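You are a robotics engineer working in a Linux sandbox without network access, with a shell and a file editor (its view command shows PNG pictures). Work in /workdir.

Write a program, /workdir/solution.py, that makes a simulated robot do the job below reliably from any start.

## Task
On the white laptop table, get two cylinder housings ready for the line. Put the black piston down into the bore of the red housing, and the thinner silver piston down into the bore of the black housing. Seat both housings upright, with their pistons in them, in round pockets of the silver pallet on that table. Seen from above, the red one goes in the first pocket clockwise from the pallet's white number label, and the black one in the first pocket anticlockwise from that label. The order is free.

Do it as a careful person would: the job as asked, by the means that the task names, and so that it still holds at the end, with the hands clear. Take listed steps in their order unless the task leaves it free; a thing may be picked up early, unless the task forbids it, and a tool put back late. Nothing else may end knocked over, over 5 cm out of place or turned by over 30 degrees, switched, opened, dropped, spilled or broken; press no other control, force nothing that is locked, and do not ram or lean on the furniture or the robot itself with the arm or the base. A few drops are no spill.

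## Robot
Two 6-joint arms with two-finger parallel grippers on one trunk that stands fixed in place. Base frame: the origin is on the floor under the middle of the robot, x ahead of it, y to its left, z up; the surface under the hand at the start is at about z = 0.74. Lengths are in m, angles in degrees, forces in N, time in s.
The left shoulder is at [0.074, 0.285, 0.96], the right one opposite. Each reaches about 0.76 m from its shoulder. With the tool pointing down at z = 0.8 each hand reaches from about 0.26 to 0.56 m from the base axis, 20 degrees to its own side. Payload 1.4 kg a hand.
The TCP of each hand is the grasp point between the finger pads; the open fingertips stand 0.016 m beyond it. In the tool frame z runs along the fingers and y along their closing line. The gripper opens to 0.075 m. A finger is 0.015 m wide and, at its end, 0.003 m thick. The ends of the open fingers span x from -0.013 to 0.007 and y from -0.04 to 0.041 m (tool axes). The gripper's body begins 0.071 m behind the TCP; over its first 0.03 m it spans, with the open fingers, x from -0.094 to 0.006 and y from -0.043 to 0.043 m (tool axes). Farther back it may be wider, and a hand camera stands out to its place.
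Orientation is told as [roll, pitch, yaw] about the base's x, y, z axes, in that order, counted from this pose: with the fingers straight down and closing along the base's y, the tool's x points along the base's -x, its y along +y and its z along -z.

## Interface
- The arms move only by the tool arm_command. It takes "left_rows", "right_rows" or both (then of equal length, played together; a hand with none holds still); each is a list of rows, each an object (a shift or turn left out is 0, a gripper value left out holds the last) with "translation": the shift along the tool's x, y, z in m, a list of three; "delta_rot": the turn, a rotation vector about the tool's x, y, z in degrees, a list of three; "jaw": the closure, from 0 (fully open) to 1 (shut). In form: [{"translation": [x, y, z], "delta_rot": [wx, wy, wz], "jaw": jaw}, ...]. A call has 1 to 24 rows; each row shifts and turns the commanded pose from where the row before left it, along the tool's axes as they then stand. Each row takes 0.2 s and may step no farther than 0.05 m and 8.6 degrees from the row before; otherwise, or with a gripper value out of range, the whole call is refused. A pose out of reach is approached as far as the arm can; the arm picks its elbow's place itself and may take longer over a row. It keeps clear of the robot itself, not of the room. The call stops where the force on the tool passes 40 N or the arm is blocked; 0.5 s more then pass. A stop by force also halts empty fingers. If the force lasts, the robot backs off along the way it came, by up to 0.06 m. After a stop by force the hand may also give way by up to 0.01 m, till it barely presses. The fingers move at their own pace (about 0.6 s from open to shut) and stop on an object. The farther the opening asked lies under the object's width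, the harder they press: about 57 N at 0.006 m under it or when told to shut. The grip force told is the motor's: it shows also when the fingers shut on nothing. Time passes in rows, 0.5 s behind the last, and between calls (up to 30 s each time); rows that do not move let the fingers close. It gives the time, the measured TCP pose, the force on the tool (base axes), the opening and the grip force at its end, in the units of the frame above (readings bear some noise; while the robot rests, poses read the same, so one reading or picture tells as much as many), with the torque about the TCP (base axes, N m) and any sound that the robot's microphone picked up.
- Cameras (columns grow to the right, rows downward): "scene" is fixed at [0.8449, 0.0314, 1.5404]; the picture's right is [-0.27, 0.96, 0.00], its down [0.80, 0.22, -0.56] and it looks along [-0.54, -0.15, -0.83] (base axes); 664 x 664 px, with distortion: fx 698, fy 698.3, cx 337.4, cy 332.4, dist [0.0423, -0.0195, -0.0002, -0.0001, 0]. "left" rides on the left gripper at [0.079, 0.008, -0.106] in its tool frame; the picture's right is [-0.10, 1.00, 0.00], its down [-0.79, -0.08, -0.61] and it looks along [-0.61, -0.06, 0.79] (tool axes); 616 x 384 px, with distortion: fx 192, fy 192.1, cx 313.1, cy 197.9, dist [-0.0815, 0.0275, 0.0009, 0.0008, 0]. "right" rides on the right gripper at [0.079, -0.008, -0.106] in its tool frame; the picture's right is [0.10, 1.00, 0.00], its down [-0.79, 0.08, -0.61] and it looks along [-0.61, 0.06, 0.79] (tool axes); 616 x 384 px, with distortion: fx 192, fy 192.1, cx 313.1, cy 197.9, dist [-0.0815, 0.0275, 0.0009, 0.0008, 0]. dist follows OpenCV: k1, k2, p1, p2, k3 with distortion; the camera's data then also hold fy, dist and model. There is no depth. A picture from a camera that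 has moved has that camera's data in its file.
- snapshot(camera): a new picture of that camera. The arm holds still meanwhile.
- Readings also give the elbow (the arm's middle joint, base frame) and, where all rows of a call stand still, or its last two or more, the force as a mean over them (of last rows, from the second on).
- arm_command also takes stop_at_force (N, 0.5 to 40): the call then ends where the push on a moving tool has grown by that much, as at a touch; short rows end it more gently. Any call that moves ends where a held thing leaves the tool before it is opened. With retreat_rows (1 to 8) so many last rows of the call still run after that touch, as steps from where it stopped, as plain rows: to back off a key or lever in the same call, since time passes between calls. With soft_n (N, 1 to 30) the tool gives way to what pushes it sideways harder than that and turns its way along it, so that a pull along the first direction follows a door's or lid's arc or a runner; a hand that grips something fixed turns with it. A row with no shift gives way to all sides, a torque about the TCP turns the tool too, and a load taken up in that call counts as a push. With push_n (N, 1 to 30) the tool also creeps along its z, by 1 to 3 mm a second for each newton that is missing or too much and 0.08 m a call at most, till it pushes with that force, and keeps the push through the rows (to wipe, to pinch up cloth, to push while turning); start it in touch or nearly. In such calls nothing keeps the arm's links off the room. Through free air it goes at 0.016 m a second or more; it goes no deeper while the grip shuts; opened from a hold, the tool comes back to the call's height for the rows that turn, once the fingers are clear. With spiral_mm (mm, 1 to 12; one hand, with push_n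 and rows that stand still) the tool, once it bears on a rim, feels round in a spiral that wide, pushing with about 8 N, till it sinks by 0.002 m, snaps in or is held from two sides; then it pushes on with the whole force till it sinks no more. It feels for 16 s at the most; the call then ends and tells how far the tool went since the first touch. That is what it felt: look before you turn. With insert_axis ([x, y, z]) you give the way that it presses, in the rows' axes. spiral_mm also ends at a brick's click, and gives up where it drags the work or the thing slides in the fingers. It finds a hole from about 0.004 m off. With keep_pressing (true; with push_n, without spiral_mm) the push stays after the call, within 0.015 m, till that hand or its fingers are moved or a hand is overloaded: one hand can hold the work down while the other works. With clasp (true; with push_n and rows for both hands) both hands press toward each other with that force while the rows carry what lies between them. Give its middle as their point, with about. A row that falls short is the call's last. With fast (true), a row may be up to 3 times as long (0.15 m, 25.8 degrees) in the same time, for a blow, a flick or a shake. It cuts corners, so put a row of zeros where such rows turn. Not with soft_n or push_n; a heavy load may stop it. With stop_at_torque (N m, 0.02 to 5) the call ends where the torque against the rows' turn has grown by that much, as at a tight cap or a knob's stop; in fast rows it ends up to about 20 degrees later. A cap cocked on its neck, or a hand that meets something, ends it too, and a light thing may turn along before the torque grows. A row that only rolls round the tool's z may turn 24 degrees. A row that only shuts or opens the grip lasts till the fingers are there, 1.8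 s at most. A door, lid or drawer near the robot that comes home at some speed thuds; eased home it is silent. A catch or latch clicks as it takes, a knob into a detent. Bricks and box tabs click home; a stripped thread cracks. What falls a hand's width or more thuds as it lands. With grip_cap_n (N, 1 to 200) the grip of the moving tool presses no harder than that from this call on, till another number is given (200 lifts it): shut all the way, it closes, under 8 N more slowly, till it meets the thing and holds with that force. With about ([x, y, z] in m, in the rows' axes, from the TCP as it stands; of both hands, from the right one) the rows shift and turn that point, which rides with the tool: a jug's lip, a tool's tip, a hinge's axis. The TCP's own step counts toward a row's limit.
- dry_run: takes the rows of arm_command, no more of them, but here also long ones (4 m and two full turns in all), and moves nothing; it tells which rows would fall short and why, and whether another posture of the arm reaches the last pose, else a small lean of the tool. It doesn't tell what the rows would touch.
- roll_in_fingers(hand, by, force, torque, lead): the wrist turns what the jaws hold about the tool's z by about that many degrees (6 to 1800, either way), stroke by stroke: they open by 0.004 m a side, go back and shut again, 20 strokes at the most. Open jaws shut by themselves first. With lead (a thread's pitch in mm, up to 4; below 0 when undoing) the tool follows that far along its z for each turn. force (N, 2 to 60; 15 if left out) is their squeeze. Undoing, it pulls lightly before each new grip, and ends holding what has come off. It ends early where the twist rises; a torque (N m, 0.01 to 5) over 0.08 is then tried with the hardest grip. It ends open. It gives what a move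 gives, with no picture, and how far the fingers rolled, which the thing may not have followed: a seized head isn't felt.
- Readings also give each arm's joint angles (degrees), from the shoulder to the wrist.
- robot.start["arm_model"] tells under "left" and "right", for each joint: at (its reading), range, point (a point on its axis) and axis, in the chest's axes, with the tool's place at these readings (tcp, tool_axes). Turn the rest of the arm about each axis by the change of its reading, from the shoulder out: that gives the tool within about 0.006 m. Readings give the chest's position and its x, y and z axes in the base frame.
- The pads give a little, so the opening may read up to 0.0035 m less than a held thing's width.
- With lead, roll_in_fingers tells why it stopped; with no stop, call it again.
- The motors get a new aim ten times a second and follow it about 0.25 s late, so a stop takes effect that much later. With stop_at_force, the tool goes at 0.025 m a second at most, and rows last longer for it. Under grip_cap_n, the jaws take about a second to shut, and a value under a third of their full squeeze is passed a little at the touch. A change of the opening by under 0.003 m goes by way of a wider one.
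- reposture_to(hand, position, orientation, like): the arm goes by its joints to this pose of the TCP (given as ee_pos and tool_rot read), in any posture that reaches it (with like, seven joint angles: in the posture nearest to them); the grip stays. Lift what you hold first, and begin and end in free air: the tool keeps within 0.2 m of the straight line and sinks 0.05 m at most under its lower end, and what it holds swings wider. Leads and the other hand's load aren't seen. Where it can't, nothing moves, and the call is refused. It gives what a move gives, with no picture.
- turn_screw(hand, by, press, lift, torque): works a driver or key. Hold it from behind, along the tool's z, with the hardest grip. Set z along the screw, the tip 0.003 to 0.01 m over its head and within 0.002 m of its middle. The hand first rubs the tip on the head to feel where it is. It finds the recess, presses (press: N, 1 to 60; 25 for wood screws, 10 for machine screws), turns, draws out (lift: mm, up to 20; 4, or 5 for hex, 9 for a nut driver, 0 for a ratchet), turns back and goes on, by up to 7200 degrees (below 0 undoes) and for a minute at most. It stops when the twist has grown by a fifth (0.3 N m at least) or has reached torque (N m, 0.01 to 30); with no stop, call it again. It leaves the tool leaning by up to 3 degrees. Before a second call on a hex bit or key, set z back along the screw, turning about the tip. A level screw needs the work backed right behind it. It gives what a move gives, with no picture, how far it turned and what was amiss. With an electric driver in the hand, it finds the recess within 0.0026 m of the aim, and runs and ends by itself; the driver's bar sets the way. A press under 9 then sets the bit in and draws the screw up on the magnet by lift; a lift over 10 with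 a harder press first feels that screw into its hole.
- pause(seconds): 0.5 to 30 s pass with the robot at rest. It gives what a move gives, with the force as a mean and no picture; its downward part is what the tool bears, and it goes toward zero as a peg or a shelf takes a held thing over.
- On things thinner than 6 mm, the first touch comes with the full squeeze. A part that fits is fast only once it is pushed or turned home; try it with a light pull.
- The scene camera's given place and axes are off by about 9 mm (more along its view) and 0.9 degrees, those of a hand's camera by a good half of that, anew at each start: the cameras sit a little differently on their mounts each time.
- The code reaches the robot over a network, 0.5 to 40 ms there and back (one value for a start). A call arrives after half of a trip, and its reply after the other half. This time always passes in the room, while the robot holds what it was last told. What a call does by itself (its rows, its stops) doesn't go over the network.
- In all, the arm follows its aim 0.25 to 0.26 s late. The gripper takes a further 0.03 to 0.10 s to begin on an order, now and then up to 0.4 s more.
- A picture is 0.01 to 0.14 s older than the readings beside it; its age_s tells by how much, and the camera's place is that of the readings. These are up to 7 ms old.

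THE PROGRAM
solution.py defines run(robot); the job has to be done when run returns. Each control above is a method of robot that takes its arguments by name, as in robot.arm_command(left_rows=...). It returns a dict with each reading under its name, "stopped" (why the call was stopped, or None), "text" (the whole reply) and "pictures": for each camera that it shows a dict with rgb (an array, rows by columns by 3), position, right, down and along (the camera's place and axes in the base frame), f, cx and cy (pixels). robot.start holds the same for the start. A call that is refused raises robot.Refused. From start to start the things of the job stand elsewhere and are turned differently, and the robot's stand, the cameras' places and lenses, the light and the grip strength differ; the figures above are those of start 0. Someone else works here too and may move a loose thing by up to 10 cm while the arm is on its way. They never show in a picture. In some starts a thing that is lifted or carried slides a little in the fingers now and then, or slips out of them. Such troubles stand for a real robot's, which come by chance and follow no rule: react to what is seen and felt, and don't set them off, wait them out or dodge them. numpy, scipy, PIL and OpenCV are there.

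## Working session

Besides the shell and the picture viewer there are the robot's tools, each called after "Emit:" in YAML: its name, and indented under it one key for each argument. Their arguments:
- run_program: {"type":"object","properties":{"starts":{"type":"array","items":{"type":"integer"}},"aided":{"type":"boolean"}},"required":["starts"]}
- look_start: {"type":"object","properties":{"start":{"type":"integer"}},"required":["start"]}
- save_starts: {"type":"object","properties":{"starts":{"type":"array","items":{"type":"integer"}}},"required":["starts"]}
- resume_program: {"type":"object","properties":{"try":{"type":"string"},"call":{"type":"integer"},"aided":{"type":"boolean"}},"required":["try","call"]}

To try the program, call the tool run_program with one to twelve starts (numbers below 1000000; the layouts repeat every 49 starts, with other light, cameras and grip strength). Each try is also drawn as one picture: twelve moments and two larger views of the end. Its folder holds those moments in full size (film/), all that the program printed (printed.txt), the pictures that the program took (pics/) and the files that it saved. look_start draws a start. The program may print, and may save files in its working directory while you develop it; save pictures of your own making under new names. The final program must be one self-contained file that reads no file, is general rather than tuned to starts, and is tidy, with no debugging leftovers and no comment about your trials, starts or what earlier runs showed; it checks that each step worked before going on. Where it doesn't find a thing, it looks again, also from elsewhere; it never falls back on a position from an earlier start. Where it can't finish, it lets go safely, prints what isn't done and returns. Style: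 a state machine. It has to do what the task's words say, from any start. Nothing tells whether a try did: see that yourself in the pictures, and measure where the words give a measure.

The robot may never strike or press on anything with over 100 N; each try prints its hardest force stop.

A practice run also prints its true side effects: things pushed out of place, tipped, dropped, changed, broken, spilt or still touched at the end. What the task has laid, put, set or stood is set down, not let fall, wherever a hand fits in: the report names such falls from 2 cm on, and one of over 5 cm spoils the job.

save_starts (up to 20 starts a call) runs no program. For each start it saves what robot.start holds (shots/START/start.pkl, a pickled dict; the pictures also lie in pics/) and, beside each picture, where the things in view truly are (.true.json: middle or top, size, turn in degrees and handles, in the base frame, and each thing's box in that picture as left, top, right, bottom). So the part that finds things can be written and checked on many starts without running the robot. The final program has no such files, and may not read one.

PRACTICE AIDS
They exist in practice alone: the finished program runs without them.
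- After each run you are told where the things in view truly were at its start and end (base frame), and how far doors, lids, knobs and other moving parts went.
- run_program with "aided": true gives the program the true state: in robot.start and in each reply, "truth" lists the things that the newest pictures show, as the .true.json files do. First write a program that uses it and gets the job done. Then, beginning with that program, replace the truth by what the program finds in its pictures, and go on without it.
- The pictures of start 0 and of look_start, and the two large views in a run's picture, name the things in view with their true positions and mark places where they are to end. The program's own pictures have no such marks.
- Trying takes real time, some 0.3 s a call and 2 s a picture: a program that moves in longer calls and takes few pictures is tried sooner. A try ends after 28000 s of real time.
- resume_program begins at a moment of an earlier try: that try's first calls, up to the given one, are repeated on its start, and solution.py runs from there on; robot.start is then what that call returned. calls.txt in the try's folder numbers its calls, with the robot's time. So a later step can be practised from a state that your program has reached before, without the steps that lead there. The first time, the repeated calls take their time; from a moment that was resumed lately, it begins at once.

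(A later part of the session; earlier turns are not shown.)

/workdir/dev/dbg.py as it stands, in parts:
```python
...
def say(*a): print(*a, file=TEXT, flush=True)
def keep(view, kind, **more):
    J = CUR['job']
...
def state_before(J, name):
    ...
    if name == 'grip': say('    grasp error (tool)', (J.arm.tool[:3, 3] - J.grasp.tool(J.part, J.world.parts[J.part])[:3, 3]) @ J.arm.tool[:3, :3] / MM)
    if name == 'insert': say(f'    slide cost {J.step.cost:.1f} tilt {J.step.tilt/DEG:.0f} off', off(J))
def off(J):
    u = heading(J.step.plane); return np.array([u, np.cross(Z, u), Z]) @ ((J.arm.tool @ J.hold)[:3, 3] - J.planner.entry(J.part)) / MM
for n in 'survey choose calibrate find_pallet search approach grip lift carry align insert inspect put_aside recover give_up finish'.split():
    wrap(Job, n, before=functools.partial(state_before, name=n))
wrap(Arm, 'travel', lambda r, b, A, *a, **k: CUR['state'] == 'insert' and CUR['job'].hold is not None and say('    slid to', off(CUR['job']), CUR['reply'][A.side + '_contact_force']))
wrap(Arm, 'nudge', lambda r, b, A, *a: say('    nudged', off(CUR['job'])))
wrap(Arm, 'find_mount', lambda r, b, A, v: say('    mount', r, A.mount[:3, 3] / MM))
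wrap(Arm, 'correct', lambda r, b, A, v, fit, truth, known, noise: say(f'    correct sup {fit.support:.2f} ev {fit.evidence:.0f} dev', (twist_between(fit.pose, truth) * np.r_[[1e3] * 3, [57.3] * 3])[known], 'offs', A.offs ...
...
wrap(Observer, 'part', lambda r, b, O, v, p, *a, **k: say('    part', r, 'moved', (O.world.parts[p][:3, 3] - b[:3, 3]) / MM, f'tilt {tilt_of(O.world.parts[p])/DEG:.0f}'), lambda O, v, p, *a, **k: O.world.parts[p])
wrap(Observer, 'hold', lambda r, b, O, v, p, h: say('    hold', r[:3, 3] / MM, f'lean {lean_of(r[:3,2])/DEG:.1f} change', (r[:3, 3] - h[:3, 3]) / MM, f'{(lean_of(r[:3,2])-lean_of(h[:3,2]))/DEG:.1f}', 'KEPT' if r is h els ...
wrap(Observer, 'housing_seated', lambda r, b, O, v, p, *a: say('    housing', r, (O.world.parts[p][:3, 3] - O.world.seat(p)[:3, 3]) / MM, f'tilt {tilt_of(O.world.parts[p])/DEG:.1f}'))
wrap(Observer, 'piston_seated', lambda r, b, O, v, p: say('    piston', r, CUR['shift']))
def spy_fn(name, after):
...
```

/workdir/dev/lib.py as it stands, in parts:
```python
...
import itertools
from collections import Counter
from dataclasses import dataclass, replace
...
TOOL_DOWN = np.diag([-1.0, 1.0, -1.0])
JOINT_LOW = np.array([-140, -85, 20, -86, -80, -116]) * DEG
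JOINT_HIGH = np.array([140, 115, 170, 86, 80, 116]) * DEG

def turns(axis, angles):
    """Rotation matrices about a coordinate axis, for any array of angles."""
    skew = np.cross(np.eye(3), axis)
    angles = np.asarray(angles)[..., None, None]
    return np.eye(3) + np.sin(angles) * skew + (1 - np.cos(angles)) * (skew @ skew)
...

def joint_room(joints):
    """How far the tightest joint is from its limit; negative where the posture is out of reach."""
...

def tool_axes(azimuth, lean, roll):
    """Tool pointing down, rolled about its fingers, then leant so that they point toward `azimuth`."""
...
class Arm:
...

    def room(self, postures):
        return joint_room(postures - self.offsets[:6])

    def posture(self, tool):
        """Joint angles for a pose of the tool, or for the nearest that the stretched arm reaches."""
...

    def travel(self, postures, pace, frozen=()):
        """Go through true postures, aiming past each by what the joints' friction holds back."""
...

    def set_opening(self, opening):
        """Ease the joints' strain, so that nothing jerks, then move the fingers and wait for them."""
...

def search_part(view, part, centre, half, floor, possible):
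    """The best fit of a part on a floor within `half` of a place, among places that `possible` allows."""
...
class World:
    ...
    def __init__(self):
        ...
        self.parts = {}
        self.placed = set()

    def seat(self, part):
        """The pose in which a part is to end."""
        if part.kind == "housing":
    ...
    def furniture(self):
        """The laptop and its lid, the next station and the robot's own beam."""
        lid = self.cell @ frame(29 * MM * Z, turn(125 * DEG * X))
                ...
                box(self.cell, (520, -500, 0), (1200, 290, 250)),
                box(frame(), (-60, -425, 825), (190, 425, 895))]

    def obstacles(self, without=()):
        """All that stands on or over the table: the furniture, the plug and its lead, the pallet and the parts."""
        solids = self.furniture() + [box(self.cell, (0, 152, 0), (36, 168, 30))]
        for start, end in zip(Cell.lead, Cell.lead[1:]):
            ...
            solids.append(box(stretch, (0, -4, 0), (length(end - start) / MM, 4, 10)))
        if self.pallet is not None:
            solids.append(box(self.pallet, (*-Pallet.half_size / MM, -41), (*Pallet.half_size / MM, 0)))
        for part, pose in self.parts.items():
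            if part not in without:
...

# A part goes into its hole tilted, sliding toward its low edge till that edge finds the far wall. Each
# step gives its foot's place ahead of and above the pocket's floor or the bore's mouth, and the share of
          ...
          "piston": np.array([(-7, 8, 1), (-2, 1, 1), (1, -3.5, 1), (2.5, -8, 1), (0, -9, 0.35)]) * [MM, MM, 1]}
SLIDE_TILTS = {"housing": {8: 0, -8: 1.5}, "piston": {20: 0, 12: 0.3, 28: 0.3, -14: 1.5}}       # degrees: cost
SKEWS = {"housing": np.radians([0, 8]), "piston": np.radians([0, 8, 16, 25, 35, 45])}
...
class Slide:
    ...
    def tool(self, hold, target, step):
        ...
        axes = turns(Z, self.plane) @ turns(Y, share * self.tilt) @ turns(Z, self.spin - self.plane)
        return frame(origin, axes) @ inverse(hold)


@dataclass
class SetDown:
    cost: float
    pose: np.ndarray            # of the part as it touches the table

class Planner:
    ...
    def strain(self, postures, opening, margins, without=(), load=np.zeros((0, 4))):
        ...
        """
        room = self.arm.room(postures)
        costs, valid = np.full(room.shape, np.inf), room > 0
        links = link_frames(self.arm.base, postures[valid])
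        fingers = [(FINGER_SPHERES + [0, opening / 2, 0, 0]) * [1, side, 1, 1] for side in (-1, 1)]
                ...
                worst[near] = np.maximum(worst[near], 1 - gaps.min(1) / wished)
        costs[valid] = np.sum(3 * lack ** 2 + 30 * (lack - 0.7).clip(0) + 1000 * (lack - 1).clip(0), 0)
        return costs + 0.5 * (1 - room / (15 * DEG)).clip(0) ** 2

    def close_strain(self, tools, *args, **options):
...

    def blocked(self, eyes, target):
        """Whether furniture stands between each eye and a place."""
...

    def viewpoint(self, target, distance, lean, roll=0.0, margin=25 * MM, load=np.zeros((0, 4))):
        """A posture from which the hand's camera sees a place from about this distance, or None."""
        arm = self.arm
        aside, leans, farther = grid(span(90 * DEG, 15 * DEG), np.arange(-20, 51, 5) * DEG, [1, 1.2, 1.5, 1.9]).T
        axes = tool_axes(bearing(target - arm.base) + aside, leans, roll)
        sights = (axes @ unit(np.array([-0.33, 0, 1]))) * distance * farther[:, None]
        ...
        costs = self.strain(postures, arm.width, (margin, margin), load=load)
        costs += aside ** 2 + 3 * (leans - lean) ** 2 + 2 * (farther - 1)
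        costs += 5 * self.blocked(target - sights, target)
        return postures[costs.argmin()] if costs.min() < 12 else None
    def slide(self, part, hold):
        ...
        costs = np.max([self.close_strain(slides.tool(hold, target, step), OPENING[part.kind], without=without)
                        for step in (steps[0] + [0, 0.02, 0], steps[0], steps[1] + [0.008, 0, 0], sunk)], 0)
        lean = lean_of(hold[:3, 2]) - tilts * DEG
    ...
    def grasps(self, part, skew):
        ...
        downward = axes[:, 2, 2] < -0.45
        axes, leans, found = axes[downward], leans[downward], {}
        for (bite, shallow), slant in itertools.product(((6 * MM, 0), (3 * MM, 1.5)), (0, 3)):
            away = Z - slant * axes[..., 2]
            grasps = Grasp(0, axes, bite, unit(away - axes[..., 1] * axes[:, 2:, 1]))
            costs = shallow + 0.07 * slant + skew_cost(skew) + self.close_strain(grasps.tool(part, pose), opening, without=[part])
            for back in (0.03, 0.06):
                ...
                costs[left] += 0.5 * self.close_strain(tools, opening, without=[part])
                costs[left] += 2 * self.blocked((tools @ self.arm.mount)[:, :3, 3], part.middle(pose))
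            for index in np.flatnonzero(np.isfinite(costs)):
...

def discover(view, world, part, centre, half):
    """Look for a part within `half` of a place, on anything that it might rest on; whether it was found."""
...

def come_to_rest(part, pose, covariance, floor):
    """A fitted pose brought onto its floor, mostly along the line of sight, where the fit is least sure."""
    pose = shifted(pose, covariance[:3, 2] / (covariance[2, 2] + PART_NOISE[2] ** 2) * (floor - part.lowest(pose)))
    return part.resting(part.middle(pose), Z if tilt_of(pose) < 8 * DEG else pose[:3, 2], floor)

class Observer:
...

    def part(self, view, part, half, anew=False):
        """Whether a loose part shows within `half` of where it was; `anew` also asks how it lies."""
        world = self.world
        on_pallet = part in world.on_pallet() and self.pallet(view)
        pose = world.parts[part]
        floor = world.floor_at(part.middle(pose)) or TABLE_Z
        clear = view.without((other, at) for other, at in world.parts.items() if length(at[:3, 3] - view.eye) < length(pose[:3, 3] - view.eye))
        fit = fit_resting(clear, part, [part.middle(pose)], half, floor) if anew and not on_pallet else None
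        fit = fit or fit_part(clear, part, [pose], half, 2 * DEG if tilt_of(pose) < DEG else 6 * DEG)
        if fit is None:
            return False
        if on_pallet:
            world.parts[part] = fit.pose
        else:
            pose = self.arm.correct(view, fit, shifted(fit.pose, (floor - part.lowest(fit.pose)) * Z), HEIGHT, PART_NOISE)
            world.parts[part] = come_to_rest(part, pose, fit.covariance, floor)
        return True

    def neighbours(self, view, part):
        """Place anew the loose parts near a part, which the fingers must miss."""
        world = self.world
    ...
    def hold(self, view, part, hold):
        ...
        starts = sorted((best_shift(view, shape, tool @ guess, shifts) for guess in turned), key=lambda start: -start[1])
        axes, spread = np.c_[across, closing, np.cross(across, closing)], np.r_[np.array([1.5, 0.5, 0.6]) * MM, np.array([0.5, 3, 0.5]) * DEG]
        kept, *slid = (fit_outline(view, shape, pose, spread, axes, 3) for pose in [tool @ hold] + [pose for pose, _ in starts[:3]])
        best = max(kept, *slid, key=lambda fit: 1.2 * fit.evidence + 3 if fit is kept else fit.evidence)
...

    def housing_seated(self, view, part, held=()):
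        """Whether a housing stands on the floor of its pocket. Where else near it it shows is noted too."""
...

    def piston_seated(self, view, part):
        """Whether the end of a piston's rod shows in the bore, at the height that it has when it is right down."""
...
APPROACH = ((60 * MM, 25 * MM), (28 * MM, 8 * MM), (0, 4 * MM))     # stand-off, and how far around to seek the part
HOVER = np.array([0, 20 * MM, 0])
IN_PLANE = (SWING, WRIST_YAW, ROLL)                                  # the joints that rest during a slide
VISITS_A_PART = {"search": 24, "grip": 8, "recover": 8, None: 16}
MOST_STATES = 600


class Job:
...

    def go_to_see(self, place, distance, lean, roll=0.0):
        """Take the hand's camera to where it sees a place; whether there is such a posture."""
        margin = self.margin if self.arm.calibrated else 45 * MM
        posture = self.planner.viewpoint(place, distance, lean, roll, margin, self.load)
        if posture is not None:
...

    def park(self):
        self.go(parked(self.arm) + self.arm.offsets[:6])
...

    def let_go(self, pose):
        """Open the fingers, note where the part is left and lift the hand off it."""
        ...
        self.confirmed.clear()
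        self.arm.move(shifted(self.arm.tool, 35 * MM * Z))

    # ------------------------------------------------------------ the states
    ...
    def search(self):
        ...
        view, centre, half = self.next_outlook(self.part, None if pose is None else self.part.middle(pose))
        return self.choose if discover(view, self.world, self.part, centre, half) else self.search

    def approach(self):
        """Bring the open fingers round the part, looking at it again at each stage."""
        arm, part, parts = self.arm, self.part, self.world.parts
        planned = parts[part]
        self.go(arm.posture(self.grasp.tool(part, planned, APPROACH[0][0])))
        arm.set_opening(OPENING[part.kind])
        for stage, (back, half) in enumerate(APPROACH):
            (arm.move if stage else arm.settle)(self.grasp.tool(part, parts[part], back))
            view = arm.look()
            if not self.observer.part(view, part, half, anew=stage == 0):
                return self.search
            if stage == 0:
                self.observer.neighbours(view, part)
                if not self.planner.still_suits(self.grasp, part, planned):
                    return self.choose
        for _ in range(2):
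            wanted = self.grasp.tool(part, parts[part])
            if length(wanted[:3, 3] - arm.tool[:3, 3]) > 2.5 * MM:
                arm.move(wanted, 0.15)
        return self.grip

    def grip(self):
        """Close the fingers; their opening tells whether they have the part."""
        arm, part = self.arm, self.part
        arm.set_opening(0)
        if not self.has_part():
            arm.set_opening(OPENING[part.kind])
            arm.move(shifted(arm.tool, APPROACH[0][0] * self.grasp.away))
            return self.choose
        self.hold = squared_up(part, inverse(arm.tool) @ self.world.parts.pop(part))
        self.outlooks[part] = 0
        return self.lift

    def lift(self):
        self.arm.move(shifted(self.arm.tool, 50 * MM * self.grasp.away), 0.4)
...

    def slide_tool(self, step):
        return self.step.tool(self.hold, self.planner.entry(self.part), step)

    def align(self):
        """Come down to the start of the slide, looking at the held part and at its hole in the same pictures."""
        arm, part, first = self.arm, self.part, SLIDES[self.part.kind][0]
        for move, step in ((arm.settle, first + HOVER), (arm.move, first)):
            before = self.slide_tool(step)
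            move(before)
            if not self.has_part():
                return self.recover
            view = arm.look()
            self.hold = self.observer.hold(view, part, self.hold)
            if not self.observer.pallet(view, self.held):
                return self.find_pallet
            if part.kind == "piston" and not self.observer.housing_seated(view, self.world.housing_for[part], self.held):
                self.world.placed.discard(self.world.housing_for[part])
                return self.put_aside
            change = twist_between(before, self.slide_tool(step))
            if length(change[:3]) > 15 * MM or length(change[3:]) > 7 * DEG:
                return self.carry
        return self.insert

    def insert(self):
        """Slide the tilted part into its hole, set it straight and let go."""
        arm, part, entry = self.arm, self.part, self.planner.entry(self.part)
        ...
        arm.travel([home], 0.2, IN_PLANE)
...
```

```bash
cd /workdir/dev; cat > ed.py <<'E'
def sub(f,a,b,n=1):
    f='/workdir/dev/'+(f if '/' in f or not f[0].isdigit() else 'src/'+f)
    s=open(f).read(); assert s.count(a)>=1,(f,a); open(f,'w').write(s.replace(a,b) if n==0 else s.replace(a,b,n))
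def block(f,start,end,new):
    g='/workdir/dev/'+(f if not f[0].isdigit() else 'src/'+f)
    s=open(g).read(); i=s.index(start); j=s.index(end,i+1) if end else len(s); open(g,'w').write(s[:i]+new+s[j:])
E
python - <<'E'
from ed import *
f='10_kinematics.py'
sub(f,"JOINT_LOW = np.array([-140, -85, 20, -86, -80, -116]) * DEG","JOINT_LOW = np.array([-140, -85, 28, -86, -80, -116]) * DEG")
sub(f,"\n\n\ndef turns(",'''
# The last stretch before each limit, and the cost of using it up. A straight elbow is weak along the arm.
JOINT_ZONE = np.array([15, 15, 32, 18, 15, 15]) * DEG
JOINT_COST = np.array([3, 3, 6, 3, 3, 2])


def turns(''')
block(f,"def joint_room","def tool_axes",'''def joint_strain(joints):
    """Cost of a posture for coming near the joints' limits; infinite where it is out of reach."""
    room = np.nan_to_num(np.minimum(joints - JOINT_LOW, JOINT_HIGH - joints), nan=-1.0)
    return np.where(room.min(-1) > 0, (1 - room / JOINT_ZONE).clip(0) ** 2 @ JOINT_COST, np.inf)


''')
f='40_arm.py'
sub(f,'''    def room(self, postures):
        return joint_room(postures - self.offsets[:6])

''','')
block(f,"    def travel(","    def set_opening",'''    def travel(self, postures, pace, frozen=(), in_air=True):
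        """Go through true postures, aiming past each by what the joints' friction holds back.

        In free air, what is missing at the end tells how far the joints droop there.
        """
        aims, start = [self.aim], self.joints
        for before, posture in zip([start, *postures], postures):
            aim = posture - self.offsets[:6] + self.droop + STICTION * np.tanh((posture - before) / (0.15 * DEG))
            aim[list(frozen)] = (self.read + self.droop)[list(frozen)]
            aims += self.rows_to(aims[-1], aim, pace)
        self.command(aims[1:])
        if in_air:
            moved = np.abs(postures[-1] - start) > 0.5 * DEG
            self.droop = (self.droop + 0.6 * moved * (postures[-1] - self.joints)).clip(-3 * DEG, 3 * DEG)

    def move(self, tool, pace=0.3, in_air=True):
        """Take the tool to a pose nearby on a straight line."""
        start = self.tool
        twist = twist_between(start, tool)
        shares = np.linspace(0, 1, int(length(twist[:3]) / 0.015) + 2)[1:]
        self.travel([self.posture(twisted(start, share * twist)) for share in shares], pace, in_air=in_air)

    def home_in(self, tool, tolerance):
        """Move to a pose nearby, and once or twice again if the tool comes to rest off it."""
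        for _ in range(3):
            if length(tool[:3, 3] - self.tool[:3, 3]) > tolerance:
                self.move(tool, 0.25)

    def rise(self, height):
        self.move(shifted(self.tool, height * Z), in_air=False)

    def nudge(self, point, goal, direction):
        """Bring a point of the tool frame level with a goal along one direction, by shaking a single joint."""
        at_rest = self.read + self.droop
        for _ in range(4):
            place = carry(self.tool, point)
            error = (goal - place) @ direction
            if abs(error) < 0.4 * MM:
                break
            joint = WRIST_YAW if abs(error) < 4 * MM else SWING
            step = error / (jacobian(self.base, self.joints, place)[:3, joint] @ direction)
            at_rest[joint] = self.read[joint] + self.droop[joint] + step
            swings = np.sign(step) * STICTION[joint] * np.array([3, -2.6, 2.3, -1.9, 1.6, -1.2, 0])
            self.command(list(at_rest + np.outer(swings, np.eye(6)[joint])))

''')
f='50_find.py'
sub(f,"def search_part(",'''def right_way_up(view, part, pose):
    """The pose of a housing or the same turned end for end, whichever has the bore at the end that shows one."""
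    ends = (pose, pose @ frame(part.height * Z, turn(np.pi * X)))
    facing, averted = sorted(ends, key=lambda end: angle_between(end[:3, 2], view.eye - part.middle(end)))
    pixels = view.project(carry(facing, np.vstack([ring(size * MM, part.height, 2 * size, 0)[:, :3] for size in range(2, 17, 2)])))
    if view.shows(pixels).mean() < 0.7 or angle_between(facing[:3, 2], view.eye - carry(facing, part.height * Z)) > 68 * DEG:
        return pose
    relief = np.std(np.log(sample(view.smoothed(tuple(part.channel)), pixels)[view.shows(pixels)] + 10))
    return facing if relief > 0.13 else averted


def search_part(''')
f='55_world.py'
sub(f,"        self.placed = set()\n","        self.placed = set()\n        self.failed_grips = defaultdict(list)       # of each part, the tool's axes\n        self.false_finds = defaultdict(list)        # of each part, places where it proved not to be\n")
sub(f,'''the next station and the robot's own beam."""''','''the next station, and the robot's own beam, trunk and shoulders."""''')
sub(f,'''                box(frame(), (-60, -425, 825), (190, 425, 895))]
''','''                box(frame(), (-60, -425, 825), (190, 425, 895)),
                box(frame(), (-60, -60, 825), (60, 60, 1400)),
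                *(Solid(frame([0.06, y, 0.95]), np.array([0.07, 0.07, 0.06]), True) for y in (-0.3, 0.3))]

    def screened(self, eyes, places, solids=()):
        """Whether the furniture, or any of these solids, stands between eyes and places."""
        eyes, places = np.asarray(eyes)[..., None, :], np.asarray(places)[..., None, :]
        rays = places + (eyes - places) * np.linspace(0.2, 1, 25)[:, None] ** 2
        return np.any([solid.distance(rays).min(-1) < 0 for solid in [*self.furniture(), *solids]], 0)

    def pallet_block(self):
        return [] if self.pallet is None else [box(self.pallet, (*-Pallet.half_size / MM, -41), (*Pallet.half_size / MM, 0))]
''')
sub(f,"solids = self.furniture() + [box(","solids = self.furniture() + self.pallet_block() + [box(")
sub(f,'''        if self.pallet is not None:
            solids.append(box(self.pallet, (*-Pallet.half_size / MM, -41), (*Pallet.half_size / MM, 0)))
''','')
sub('00_head.py',"import Counter","import Counter, defaultdict")
f='60_plan.py'
sub(f,'''        room = self.arm.room(postures)
        costs, valid = np.full(room.shape, np.inf), room > 0
''','''        costs = joint_strain(postures - self.arm.offsets[:6])
        valid = np.isfinite(costs)
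''')
sub(f,'''        costs[valid] = np.sum(3 * lack ** 2 + 30 * (lack - 0.7).clip(0) + 1000 * (lack - 1).clip(0), 0)
        return costs + 0.5 * (1 - room / (15 * DEG)).clip(0) ** 2
''','''        costs[valid] += np.sum(3 * lack ** 2 + 30 * (lack - 0.7).clip(0) + 1000 * (lack - 1).clip(0), 0)
        return costs
''')
block(f,"    def blocked(","    def viewpoint","")
sub(f,"5 * self.blocked(target - sights, target)","5 * self.world.screened(target - sights, target)")
sub(f,"2 * self.blocked((tools @ self.arm.mount)[:, :3, 3], part.middle(pose))","2 * self.world.screened((tools @ self.arm.mount)[:, :3, 3], part.middle(pose))")
sub(f,"def viewpoint(self, target, distance, lean, roll=0.0, margin=25 * MM, load=np.zeros((0, 4))):","def viewpoint(self, target, distance, lean, roll, side, margin, load):")
sub(f,"costs += aside ** 2 + 3 * (leans - lean) ** 2","costs += (aside - side) ** 2 + 3 * (leans - lean) ** 2")
sub(f,'''sees a place from about this distance, or None."""''','''sees a place from about this distance, or None.

        `side` is how far the hand is wished to point aside from the line from the shoulder to the place.
        """''')
block(f,"# A part goes into its hole","SLIDE_TILTS",'''# A part goes into its hole tilted: it lands short of the hole and slides toward its low edge till that edge
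# finds the far wall. Each step gives its foot's place ahead of and above the pocket's floor or the bore's mouth,
# and the share of the tilt. From the landing on they aim beyond what the part can reach, so the soft arm presses.
SLIDES = {"housing": np.array([(-7, 14, 1), (-7, 1, 1), (0, -1, 1), (7, -2, 1), (3, -5, 0)]) * [MM, MM, 1],
          "piston": np.array([(-6, 10, 1), (-6, -3, 1), (1, -6, 1), (4, -10, 1), (0.5, -10, 0.35)]) * [MM, MM, 1]}
''')
sub(f,'''        return frame(origin, axes) @ inverse(hold)

''','''        return frame(origin, axes) @ inverse(hold)

    def progress(self, foot, target):
        """How far a part's foot is ahead of and above the target."""
        return np.sign(self.tilt) * (foot - target) @ heading(self.plane), (foot - target)[2]

''')
sub(f,"steps[1] + [0.008, 0, 0], sunk)]","steps[0] + [0.015, -0.009, 0], sunk)]")
sub(f,'''        axes, leans, found = axes[downward], leans[downward], {}
''','''        axes, leans, found = axes[downward], leans[downward], {}
        like_failed = sum(np.exp(4 * (np.sum(axes * failed, (1, 2)) - 3)) for failed in self.world.failed_grips[part])
''')
sub(f,"costs = shallow + 0.07 * slant + skew_cost(skew) + self.close_strain(grasps.tool(part, pose), opening, without=[part])","costs = self.close_strain(grasps.tool(part, pose), opening, without=[part])\n            costs += shallow + 0.07 * slant + skew_cost(skew) + 1.5 * like_failed")

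f='65_watch.py'
block(f,"def discover(","def come_to_rest",'''def discover(view, world, part, centre, half, shunned=()):
    """Look for a part within `half` of a place, on anything that it might rest on; whether it was found."""
    taken = [(other.middle(pose), other.radius + 4 * MM) for other, pose in world.parts.items() if other not in world.placed | {part}]
    taken += [(place, 15 * MM) for place in shunned]

    def possible(place, floor):
        return (world.floor_at(place) == floor and all(length((place - middle)[:2]) > size for middle, size in taken)
                and not world.screened(view.eye, [*place[:2], floor + part.height], world.pallet_block()))

    fits = {floor: search_part(view, part, centre, half, floor, functools.partial(possible, floor=floor)) for floor in FLOORS}
    floors = [floor for floor, fit in fits.items() if fit and possible(part.middle(fit.pose), floor)]
    if floors:
        floor = max(floors, key=lambda floor: fits[floor].evidence)
        world.parts[part] = come_to_rest(part, fits[floor].pose, fits[floor].covariance, floor)
    return bool(floors)


''')
sub(f,'''    return part.resting(part.middle(pose), Z if tilt_of(pose) < 8 * DEG else pose[:3, 2], floor)''','''    upright = abs(pose[2, 2]) > np.cos(8 * DEG)
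    return part.resting(part.middle(pose), np.sign(pose[2, 2]) * Z if upright else pose[:3, 2], floor)''')
block(f,"    def part(self","    def neighbours",'''    def part(self, view, part, half, anew=False):
        """Whether a loose part shows within `half` of where it was; `anew` also asks how it lies."""
        world = self.world
        on_pallet = part in world.on_pallet()
        if on_pallet:
            self.pallet(view)
        pose, shape = world.parts[part], part.sunk if on_pallet else part
        floor = world.floor_at(part.middle(pose)) or TABLE_Z
        clear = view.without((other, at) for other, at in world.parts.items() if length(at[:3, 3] - view.eye) < length(pose[:3, 3] - view.eye))
        fit = fit_resting(clear, part, [part.middle(pose)], half, floor) if anew and not on_pallet else None
        fit = fit or fit_part(clear, shape, [pose], half, 2 * DEG if tilt_of(pose) < DEG else 6 * DEG)
        if fit is None:
            return False
        if not on_pallet:
            pose = self.arm.correct(view, fit, shifted(fit.pose, (floor - part.lowest(fit.pose)) * Z), HEIGHT, PART_NOISE)
            fit = replace(fit, pose=come_to_rest(part, pose, fit.covariance, floor))
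        world.parts[part] = right_way_up(view, part, fit.pose) if anew and part.kind == "housing" else fit.pose
        return True

''')
sub(f,'''        axes, spread = np.c_[across, closing, np.cross(across, closing)], np.r_[np.array([1.5, 0.5, 0.6]) * MM, np.array([0.5, 3, 0.5]) * DEG]
''','''        axes, spread = np.c_[across, closing, np.cross(across, closing)], np.array([1.5 * MM, 0.5 * MM, 0.6 * MM, 0.5 * DEG, 2 * DEG, 0.5 * DEG])
''')
block(f,"    def housing_seated","    def piston_seated",'''    def housing(self, view, part, held=()):
        """Whether a housing shows in its pocket, where it is placed anew."""
        fit = fit_outline(view.without(held), part.sunk, self.world.seat(part), [0.8 * MM] * 2 + [0.2 * MM] + [0.3 * DEG] * 3, reach=2.5)
        if fit.support > 0.3:
            self.world.parts[part] = fit.pose
        return fit.support > 0.3

    def seating(self, view, part):
        """How much better a housing fits down in its pocket than any other way, from -1 to 1, and the best other pose."""
        seat, shape = self.world.seat(part), part.sunk
        on_rim = [part.resting(seat[:3, 3] - MM * way, unit(Z + 0.115 * way), seat[2, 3]) for way in heading(np.arange(6) * 60 * DEG)]
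        down, *rivals = (fit_outline(view, shape, pose, [0.4 * MM] * 2 + [0.2 * MM] + [0.3 * DEG] * 3, reach=2) for pose in [seat, *on_rim])
        loose = fit_part(view, shape, [shifted(seat, Pallet.pocket_depth * Z), *on_rim], 12 * MM, 4 * DEG)
        if loose and (length(loose.pose[:3, 3] - seat[:3, 3]) > 3.5 * MM or tilt_of(loose.pose) > 4 * DEG):
            rivals.append(loose)
        rival = max(rivals, key=lambda fit: fit.evidence)
        if max(down.support, rival.support) < 0.35:
            return -1.0, None
        return (down.evidence - rival.evidence) / max(down.evidence, rival.evidence), rival.pose

''')

f='70_job.py'
sub(f,'''HOVER = np.array([0, 20 * MM, 0])
''','''HOVER = np.array([0, 20 * MM, 0])
# Where a part's foot is when it has landed well (least and most ahead, most above), and how high at most when it is in.
LANDED = {"housing": (-16 * MM, 0, 6.5 * MM), "piston": (-11 * MM, -1 * MM, 2.5 * MM)}
DOWN = {"housing": 1.7 * MM, "piston": -4 * MM}
INSPECTIONS = ((20, 0), (40, 0), (20, 45), (20, -45))                # lean, and bearing aside
''')
sub(f,"def go_to_see(self, place, distance, lean, roll=0.0):","def go_to_see(self, place, distance, lean, roll=0.0, side=0.0):")
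sub(f,"viewpoint(place, distance, lean, roll, margin, self.load)","viewpoint(place, distance, lean, roll, side, margin, self.load)")
sub(f,"        self.arm.move(shifted(self.arm.tool, 35 * MM * Z))\n","        self.arm.rise(35 * MM)\n")
sub(f,'''        return self.choose if discover(view, self.world, self.part, centre, half) else self.search
''','''        shunned = self.world.false_finds[self.part] if view.eye[2] > 1.4 else ()
        return self.choose if discover(view, self.world, self.part, centre, half, shunned) else self.search
''')
block(f,"    def approach(","    def lift(",'''    def approach(self):
        """Bring the open fingers round the part, looking at it again at each stage."""
        arm, part, parts = self.arm, self.part, self.world.parts
        planned = parts[part]
        self.go(arm.posture(self.grasp.tool(part, planned, APPROACH[0][0])))
        arm.set_opening(OPENING[part.kind])
        for stage, (back, half) in enumerate(APPROACH):
            if stage:
                arm.move(self.grasp.tool(part, parts[part], back))
            view = arm.look()
            if not self.observer.part(view, part, half, anew=stage == 0):
                self.world.false_finds[part].append(part.middle(parts[part]))
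                return self.search
            if stage == 0:
                self.observer.neighbours(view, part)
                if not self.planner.still_suits(self.grasp, part, planned):
                    return self.choose
        arm.home_in(self.grasp.tool(part, parts[part]), 2.5 * MM)
        return self.grip

    def grip(self):
        """Close the fingers; their opening tells whether they have the part."""
        arm, part = self.arm, self.part
        arm.set_opening(0)
        if not self.has_part():
            self.world.failed_grips[part].append(self.grasp.axes)
            arm.set_opening(OPENING[part.kind])
            arm.move(shifted(arm.tool, APPROACH[0][0] * self.grasp.away))
            return self.choose
        self.hold = squared_up(part, inverse(arm.tool) @ self.world.parts.pop(part))
        self.outlooks[part] = 0
        return self.lift

''')
block(f,"    def align(","    def put_aside(",'''    def align(self):
        """Come down to the start of the slide, looking at the held part and at its hole in the same pictures."""
        arm, part, first = self.arm, self.part, SLIDES[self.part.kind][0]
        for step in (first + HOVER, first):
            before = self.slide_tool(step)
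            arm.home_in(before, 4 * MM)
            if not self.has_part():
                return self.recover
            view = arm.look()
            self.hold = self.observer.hold(view, part, self.hold)
            if not self.observer.pallet(view, self.held):
                return self.leave(self.find_pallet)
            if part.kind == "piston" and not self.observer.housing(view, self.world.housing_for[part], self.held):
                self.world.placed.discard(self.world.housing_for[part])
                return self.leave(self.put_aside)
            change = twist_between(before, self.slide_tool(step))
            if length(change[:3]) > 10 * MM or length(change[3:]) > 7 * DEG:
                return self.leave(self.carry)
        arm.home_in(self.slide_tool(first), 3 * MM)
        arm.nudge(self.hold[:3, 3], self.planner.entry(part), heading(self.step.plane + 90 * DEG))
        return self.land

    def land(self):
        """Lower the tilted part till it bears on the near rim of its hole."""
        least, most, highest = LANDED[self.part.kind]
        for deeper in (0, 3 * MM, 6 * MM):
            ahead, above = self.press([SLIDES[self.part.kind][1] - [0, deeper, 0]], 0.1)
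            if above < highest:
                return self.slide if least < ahead < most or above < highest - 3.5 * MM else self.leave(self.align)
        return self.leave(self.align)

    def slide(self):
        """Slide the part into its hole and set it straight; let go if it has sunk as far as it should."""
        part = self.part
        *sliding, home = SLIDES[part.kind][2:]
        self.press(sliding, 0.06)
        _, above = self.press([home], 0.2)
        if not self.has_part():
            return self.recover
        if above > DOWN[part.kind] and (part.kind == "piston" or self.visits["slide", part] % 3):
            return self.leave(self.align)
        self.let_go(self.world.seat(part))
        return self.inspect

    def inspect(self):
        """Look at the part's pocket: the housing must be down in it, and the piston down in the housing."""
        world, part = self.world, self.part
        housing = world.housing_for.get(part, part)
        world.placed.add(part)
        seating, piston_down = 0, part == housing
        for lean, side in INSPECTIONS:
            self.go_to_see(carry(world.seat(housing), 0.5 * housing.height * Z), 0.15, lean * DEG, side=side * DEG)
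            view = self.arm.look()
            if not self.observer.pallet(view):
                return self.find_pallet
            score, elsewhere = self.observer.seating(view, housing)
            seating += score
            if seating > 0.25 and self.observer.housing(view, housing):
                piston_down = piston_down or self.observer.piston_seated(view, part)
                if piston_down:
                    self.confirmed |= {part, housing}
                    return self.choose
            if seating < -0.7:
                break
        astray = part if seating > 0.25 else housing
        print(f"the {astray} is not seated")
        world.placed.discard(astray)
        if astray == housing and elsewhere is not None:
            world.parts[housing] = elsewhere
            return self.choose
        self.part = astray
        return self.search

''')
sub(f,'''    def slide_tool(self, step):
        return self.step.tool(self.hold, self.planner.entry(self.part), step)

''','')
sub(f,'''    def let_go(self, pose):''','''    def slide_tool(self, step):
        return self.step.tool(self.hold, self.planner.entry(self.part), step)

    def press(self, steps, pace):
        """Play steps of the slide; how far ahead of and above its hole the part's foot then is."""
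        self.arm.travel([self.arm.posture(self.slide_tool(step)) for step in steps], pace, IN_PLANE, in_air=False)
        return self.step.progress((self.arm.tool @ self.hold)[:3, 3], self.planner.entry(self.part))

    def leave(self, state):
        """Lift the held part well clear of its hole before going on to a state."""
        above = (self.arm.tool @ self.hold)[2, 3] - self.planner.entry(self.part)[2]
        self.arm.rise(max(30 * MM - above, 5 * MM))
        return state

    def let_go(self, pose):''')
sub(f,'''        arm.settle(shifted(tool, 25 * MM * Z))
        arm.move(shifted(tool, -5 * MM * Z), 0.12)
''','''        arm.move(shifted(tool, 20 * MM * Z))
        arm.move(shifted(tool, -5 * MM * Z), 0.12, in_air=False)
''')
block(f,"    def recover(","    def give_up(",'''    def recover(self):
        """After a move that ended early: see whether the part is still held, draw back and keep farther off things."""
        arm, part = self.arm, self.part
        if self.world.cell is None:
            return self.survey
        arm.play([{}, {}])
        if self.hold is not None and not self.has_part():
            print(f"the {part} has slipped out")
            place = part.middle(arm.tool @ self.hold)
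            self.let_go(part.resting(place, Z, self.world.floor_at(place) or TABLE_Z))
            return self.search
        self.margin = min(self.margin + 5 * MM, 35 * MM)
        if self.hold is None and self.grasp:
            self.world.failed_grips[part].append(self.grasp.axes)
        self.back_off()
        return self.choose if self.hold is None else self.carry

''')
sub(f,'''    def park(self):''','''    def back_off(self):
        """Move the hand a little way up or in toward the shoulder, whichever leaves it more at ease."""
        arm = self.arm
        shifts = grid([0, 12 * MM, 25 * MM], [0, 20 * MM]) @ [-heading(arm.joints[SWING]), Z]
        tools = shifted(arm.tool, shifts[1:])
        arm.move(tools[self.planner.strain(solve_joints(arm.base, tools), arm.width, (self.margin,) * 2, load=self.load).argmin()], in_air=False)

    def park(self):''')
sub('dbg.py',"lift carry align insert inspect","lift carry align land slide inspect")
sub('dbg.py',"if name == 'insert': say(f'    slide cost {J.step.cost:.1f} tilt {J.step.tilt/DEG:.0f} off', off(J))","if name == 'land': say(f'    slide cost {J.step.cost:.1f} tilt {J.step.tilt/DEG:.0f} off', off(J), 'droop', J.arm.droop / DEG)")
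sub('dbg.py',"wrap(Arm, 'travel', lambda r, b, A, *a, **k: CUR['state'] == 'insert' and CUR['job'].hold is not None and say('    slid to', off(CUR['job']), CUR['reply'][A.side + '_contact_force']))\nwrap(Arm, 'nudge', lambda r, b, A, *a: say('    nudged', off(CUR['job'])))\n",
'''wrap(Job, 'press', lambda r, b, J, *a: say('    pressed to', off(J), CUR['reply'][J.arm.side + '_contact_force']))
wrap(Arm, 'nudge', None, lambda A, *a: say('    before nudge', off(CUR['job'])))
''')
sub('dbg.py',"wrap(Observer, 'housing_seated', lambda r, b, O, v, p, *a: say(","wrap(Observer, 'seating', lambda r, b, O, v, p: say(f'    seating {r[0]:.2f}', truth_of(p)))\nwrap(Observer, 'housing', lambda r, b, O, v, p, *a: say(")
sub('dbg.py',"say('    piston', r, CUR['shift'])","say('    piston', r, CUR['shift'], truth_of(p))")
sub('dbg.py',"def keep(view",'''def truth_of(p):
    ts = CUR['truth'] or []
    get = lambda n: [t for t in ts if t['name'].startswith(n)]
    c = get({'black housing': 'small-bore housing', 'black piston': 'large piston', 'silver piston': 'small piston'}.get(str(p), 'large-bore housing'))
    k = get('fourth pocket' if p in (RED_HOUSING, BLACK_PISTON) else 'second pocket')
    if not c or not k: return ''
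    t = min(c, key=lambda t: length(np.subtract(t['centre'], k[0]['top'])))
    return f"TRUE {(np.subtract(t['centre'], k[0]['top']) / MM).round()} t{t['tilt']}"
def keep(view''')
sub('dbg.py',"'KEPT' if r is h else ''))","'KEPT' if r is h else '', f'est {((O.arm.tool@r@frame(.5*p.height*Z))[:3,3]-O.world.seat(O.world.housing_for.get(p,p))[:3,3])/MM} t{tilt_of(O.arm.tool@r)/DEG:.0f}' if CUR['state'] == 'align' else '', truth_of(p) if CUR['state'] == 'align' else ''))")
f='sim.py'
sub(f,"assert joint_room(q).min()>-1e-6,('limit',trace[-1],q[joint_room(q).argmin()]/DEG)","stat['elbow']=min(stat.get('elbow',9),q[:,2].min())")
sub(f,"Arm.settle=lambda a,t:a.move(t);","")
sub(f,"'piston_seated','housing_seated'): setattr(Observer,n,lambda *a,**k:True)","'piston_seated','housing'): setattr(Observer,n,lambda *a,**k:True)\n    Observer.seating=lambda *a:(1,None)")
sub(f,"J.planner.blocked((g.tool(p,pose,.03)@J.arm.mount)[None,:3,3],p.middle(pose))[0]","W.screened((g.tool(p,pose,.03)@J.arm.mount)[:3,3],p.middle(pose))")
sub(f,"if name=='insert' and","if name=='land': o+=f' e{J.arm.read[2]/DEG:.0f}' if J.arm.read[2]<50*DEG else ''\n        if name=='grip': o+=f' E{J.arm.read[2]/DEG:.0f}' if J.arm.read[2]<50*DEG else ''\n        if name=='land' and")
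sub(f,"| rows {stat['rows']} gap","| e{stat['elbow']/DEG:.0f} gap")
E
grep -n "joint_room\|\.room(\|blocked(" *.py src/*.py | grep -v "^lib.py\|^x[0-9l]" | head; python build.py --lib; export OMP_NUM_THREADS=1; (timeout 560 python sim.py 0 > o0.txt 2>&1 &  timeout 560 python sim.py 1 > o1.txt 2>&1; wait); sort -n o0.txt o1.txt | cut -c1-190
```

```text
g2.py:21:    T=Grasp(0,Rs,4*MM,Z).tool(part,pose);q=solve_joints(A.base,T);ok=A.room(q)>0;q=q[ok];T=T[ok]
 0 |bh c1.0 l20 |rh c0.8 l-0 |sp c0.1 l40 |bp c0.0 l35 | e53 gap 17 inspect:fing:21 14s
 1 |rh c1.1 l20 |bh c1.1 l20 |bp c0.0 l40 |sp c0.0 l30 | e50 gap 16 inspect:fing:21 12s
 2 |rh c1.1 l20 |bh c0.8 l-0 |bp c0.0 l35 |sp c0.1 l30 | e55 gap 16 inspect:fing:21 12s
 3 |rh c1.5 l35 |bh c0.9 l10 |bp c1.6 l50 E47 |sp c0.0 l35 | e47 gap 16 inspect:fing:21 11s
 4 |bh c0.8 l5 |rh c2.4 l40 |sp c0.0 l35 |bp c1.0 l50 | e59 gap 16 inspect:fing:21 12s
 5 |bh c0.8 l0 |rh c0.9 l15 |bp c0.3 l45 NONE silver piston | e58 gap 16 inspect:fing:21 18s
 6 |bh c1.3 l30 |rh c1.2 l25 |sp c0.5 l40 t12 |bp c0.1 l45 | e56 gap 15 approach:fing:2 18s
 7 |bh c2.1 l45 |rh c2.6 l50 |sp c2.2 l35 t-14 |bp c0.1 l45 | e55 gap 17 inspect:fing:21 36s
 8 |bh c1.3 l20 |rh c1.0 l20 |sp c4.4 l50 sk-16 |bp c2.6 l50 sk-8 E43 | e43 gap 4 approach:fing:2 14s
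 9 |rh c1.0 l20 |bh c1.9 l-10 |bp c0.0 l30 |sp c1.3 l5 | e60 gap 9 carry:fing:5 18s
10 |rh c0.9 l15 |bh c0.9 l5 |bp c0.1 l45 |sp c0.0 l35 | e55 gap 16 inspect:fing:21 11s
11 |rh c1.8 l45 |bh c1.6 l25 |bp c3.0 l50 E42 t12 |sp c0.1 l40 | e42 gap 17 inspect:fing:19 9s
12 |rh c1.0 l20 |bh c9.8 l-75 DOWN |bh c0.8 l5 |bp c0.0 l35 |sp c0.0 l35 | e59 gap 17 inspect:fing:21 24s
13 |bh c0.9 l10 |rh c1.2 l25 |sp c0.0 l35 |bp c0.0 l40 | e56 gap 16 inspect:fing:21 10s
14 |rh c1.8 l45 |bh c0.9 l10 |bp c0.0 l35 |sp c0.0 l35 | e57 gap 16 inspect:fing:21 9s
15 |rh c2.5 l45 |bhL c4.4 l55 sk-8 |bpL c3.0 l50 sk8 E41 |sp c1.4 l45 | e41 gap 4 approach:fing:2 52s
16 |rh c1.2 l25 |bh c0.8 l5 |bp c0.0 l35 |sp c0.0 l35 | e55 gap 16 inspect:fing:21 8s
17 |bh c0.9 l15 |rh c0.8 l5 |sp c12.1 l-20 sk-16 BLIND t-14 |bp c0.0 l35 | e54 gap 8 approach:fing:2 15s
18 |bh c1.0 l5 |rh c1.2 l25 |sp c0.0 l35 |bp c0.0 l35 | e60 gap 8 approach:fing:2 7s
19 |bh c1.5 l35 |rh c1.2 l25 |sp c0.4 l35 t12 |bp c1.1 l50 E49 | e49 gap 16 inspect:fing:21 8s
20 |rh c1.5 l35 |bh c1.1 l-0 |bp c0.0 l35 |sp c0.1 l35 | e64 gap 16 inspect:fing:19 8s
21 |bh c1.2 l25 |rh c1.3 l30 |sp c0.1 l40 |bp c0.2 l45 | e55 gap 15 inspect:fing:21 9s
22 |rh c0.8 l5 |bh c0.9 l-0 |bp c0.1 l30 |sp c0.1 l35 | e64 gap 15 inspect:fing:19 9s
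23 |bh c1.2 l25 |rh c0.9 l15 |sp c0.3 l40 |bp c0.3 l50 | e54 gap 16 inspect:fing:21 10s
24 |bh c1.2 l25 |rh c0.9 l15 |sp c0.0 l35 |bp c6.8 l50 sk-25 E43 | e43 gap 16 inspect:fing:21 10s
25 |bh c1.4 l30 |rh c0.8 l5 |sp c0.7 l35 t12 |bp c0.1 l45 | e55 gap 16 inspect:fing:21 11s
26 |rh c1.2 l25 |bh c0.8 l5 |bp c0.1 l45 |sp c0.0 l35 | e54 gap 16 inspect:fing:19 13s
27 |bh c1.0 l10 |rh c1.4 l30 |sp c0.0 l35 |bp c0.0 l35 | e55 gap 15 inspect:fing:21 6s
28 |bh c0.9 l10 |rh c0.9 l15 |sp c0.0 l35 |bp c0.0 l35 | e50 gap 15 inspect:fing:21 10s
29 |bh c1.5 l35 |rh c1.6 l40 |sp c0.9 l45 t12 |bp c0.1 l45 | e52 gap 17 inspect:fing:21 8s
30 |bh c2.0 l45 |rh c1.3 l30 |sp c1.0 l50 t12 |bp c0.1 l45 | e57 gap 17 inspect:fing:21 21s
31 |bh c2.6 l40 sk8 |rh c1.3 l30 |sp c1.5 l50 t12 |bp c12.2 l55 sk-25 b E33 | e33 gap 16 inspect:fing:21 30s
32 |bh c0.9 l10 |rh c1.8 l30 |sp c0.0 l35 |bp c0.1 l25 | e57 gap 16 inspect:fing:21 9s
33 |bh c1.2 l25 |rh c1.0 l15 |sp c0.1 l45 |bp c0.1 l45 | e56 gap 16 inspect:fing:21 12s
34 |rh c1.2 l25 |bh c0.8 l-0 |bp c0.0 l40 |sp c0.0 l35 | e59 gap 17 inspect:fing:21 9s
35 |rh c0.9 l15 |bh c0.9 l5 |bp c0.0 l35 |sp c0.0 l35 | e62 gap 16 inspect:fing:21 11s
36 |bh c0.8 l-0 |rh c1.5 l25 |sp c0.0 l35 |bp c0.2 l35 | e55 gap 17 inspect:fing:21 8s
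37 |rh c1.7 l-0 |bh c0.9 l-0 |bp c0.4 l30 |sp c0.0 l30 | e50 gap 11 inspect:fing:5 14s
38 |bhL c1.2 l25 |rhL c1.4 l30 |bpL c0.0 l35 NONE silver piston | e54 gap 15 inspect:fing:20 10s
39 |rh c0.9 l10 |bh c0.8 l-0 |bp c0.0 l40 |sp c0.0 l35 | e54 gap 16 inspect:fing:21 10s
40 |rh c1.5 l35 |bh c0.9 l15 |bp c0.0 l40 |sp c0.0 l35 | e58 gap 16 inspect:fing:21 6s
41 |rh c1.2 l25 |bh c0.8 l5 |bp c0.4 l50 |sp c0.0 l35 | e57 gap 17 inspect:fing:21 7s
42 |bh c2.1 l45 |rh c1.6 l40 |sp c15.0 l-15 sk-16 BLIND DOWN |sp c1.3 l50 t12 |bp c6.9 l55 sk-16 b E43 | e43 gap 5 approach:fing:2 26s
43 |rh c1.2 l25 |bh c0.8 l5 |bp c0.1 l45 |sp c36.6 l-15 sk-35 b BLIND t-14 | e48 gap 1 approach:fing:2 11s
44 |bh c1.8 l30 sk-8 |rh c1.3 l30 |sp c1.5 l50 sk-8 |bp c0.1 l45 | e50 gap 16 inspect:fing:21 29s
45 |bh c0.9 l10 |rh c0.8 l5 |sp c0.0 l35 |bp c0.0 l35 | e54 gap 16 inspect:fing:21 6s
46 |rh c1.3 l30 |bh c0.9 l10 |bp c0.4 l50 |sp c34.1 l-15 sk-35 b BLIND E50 t-14 | e47 gap 2 approach:fing:2 9s
47 |rh c1.5 l35 |bh c0.9 l10 |bp c0.3 l50 |sp c17.9 l-25 sk-25 b BLIND t-14 | e52 gap 3 approach:fing:2 7s
48 |bh c1.0 l20 |rh c2.2 l40 |sp c0.0 l35 |bp c4.6 l50 sk-16 E43 | e43 gap 16 inspect:fing:21 9s
```

```bash
cd /workdir/dev; python build.py dbg.py --job; python -c "
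import ast,sys
ast.parse(open('/workdir/solution.py').read())"; python -m pyflakes ../solution.py 2>&1 | head
```

```text
python3.13: No module named pyflakes
```

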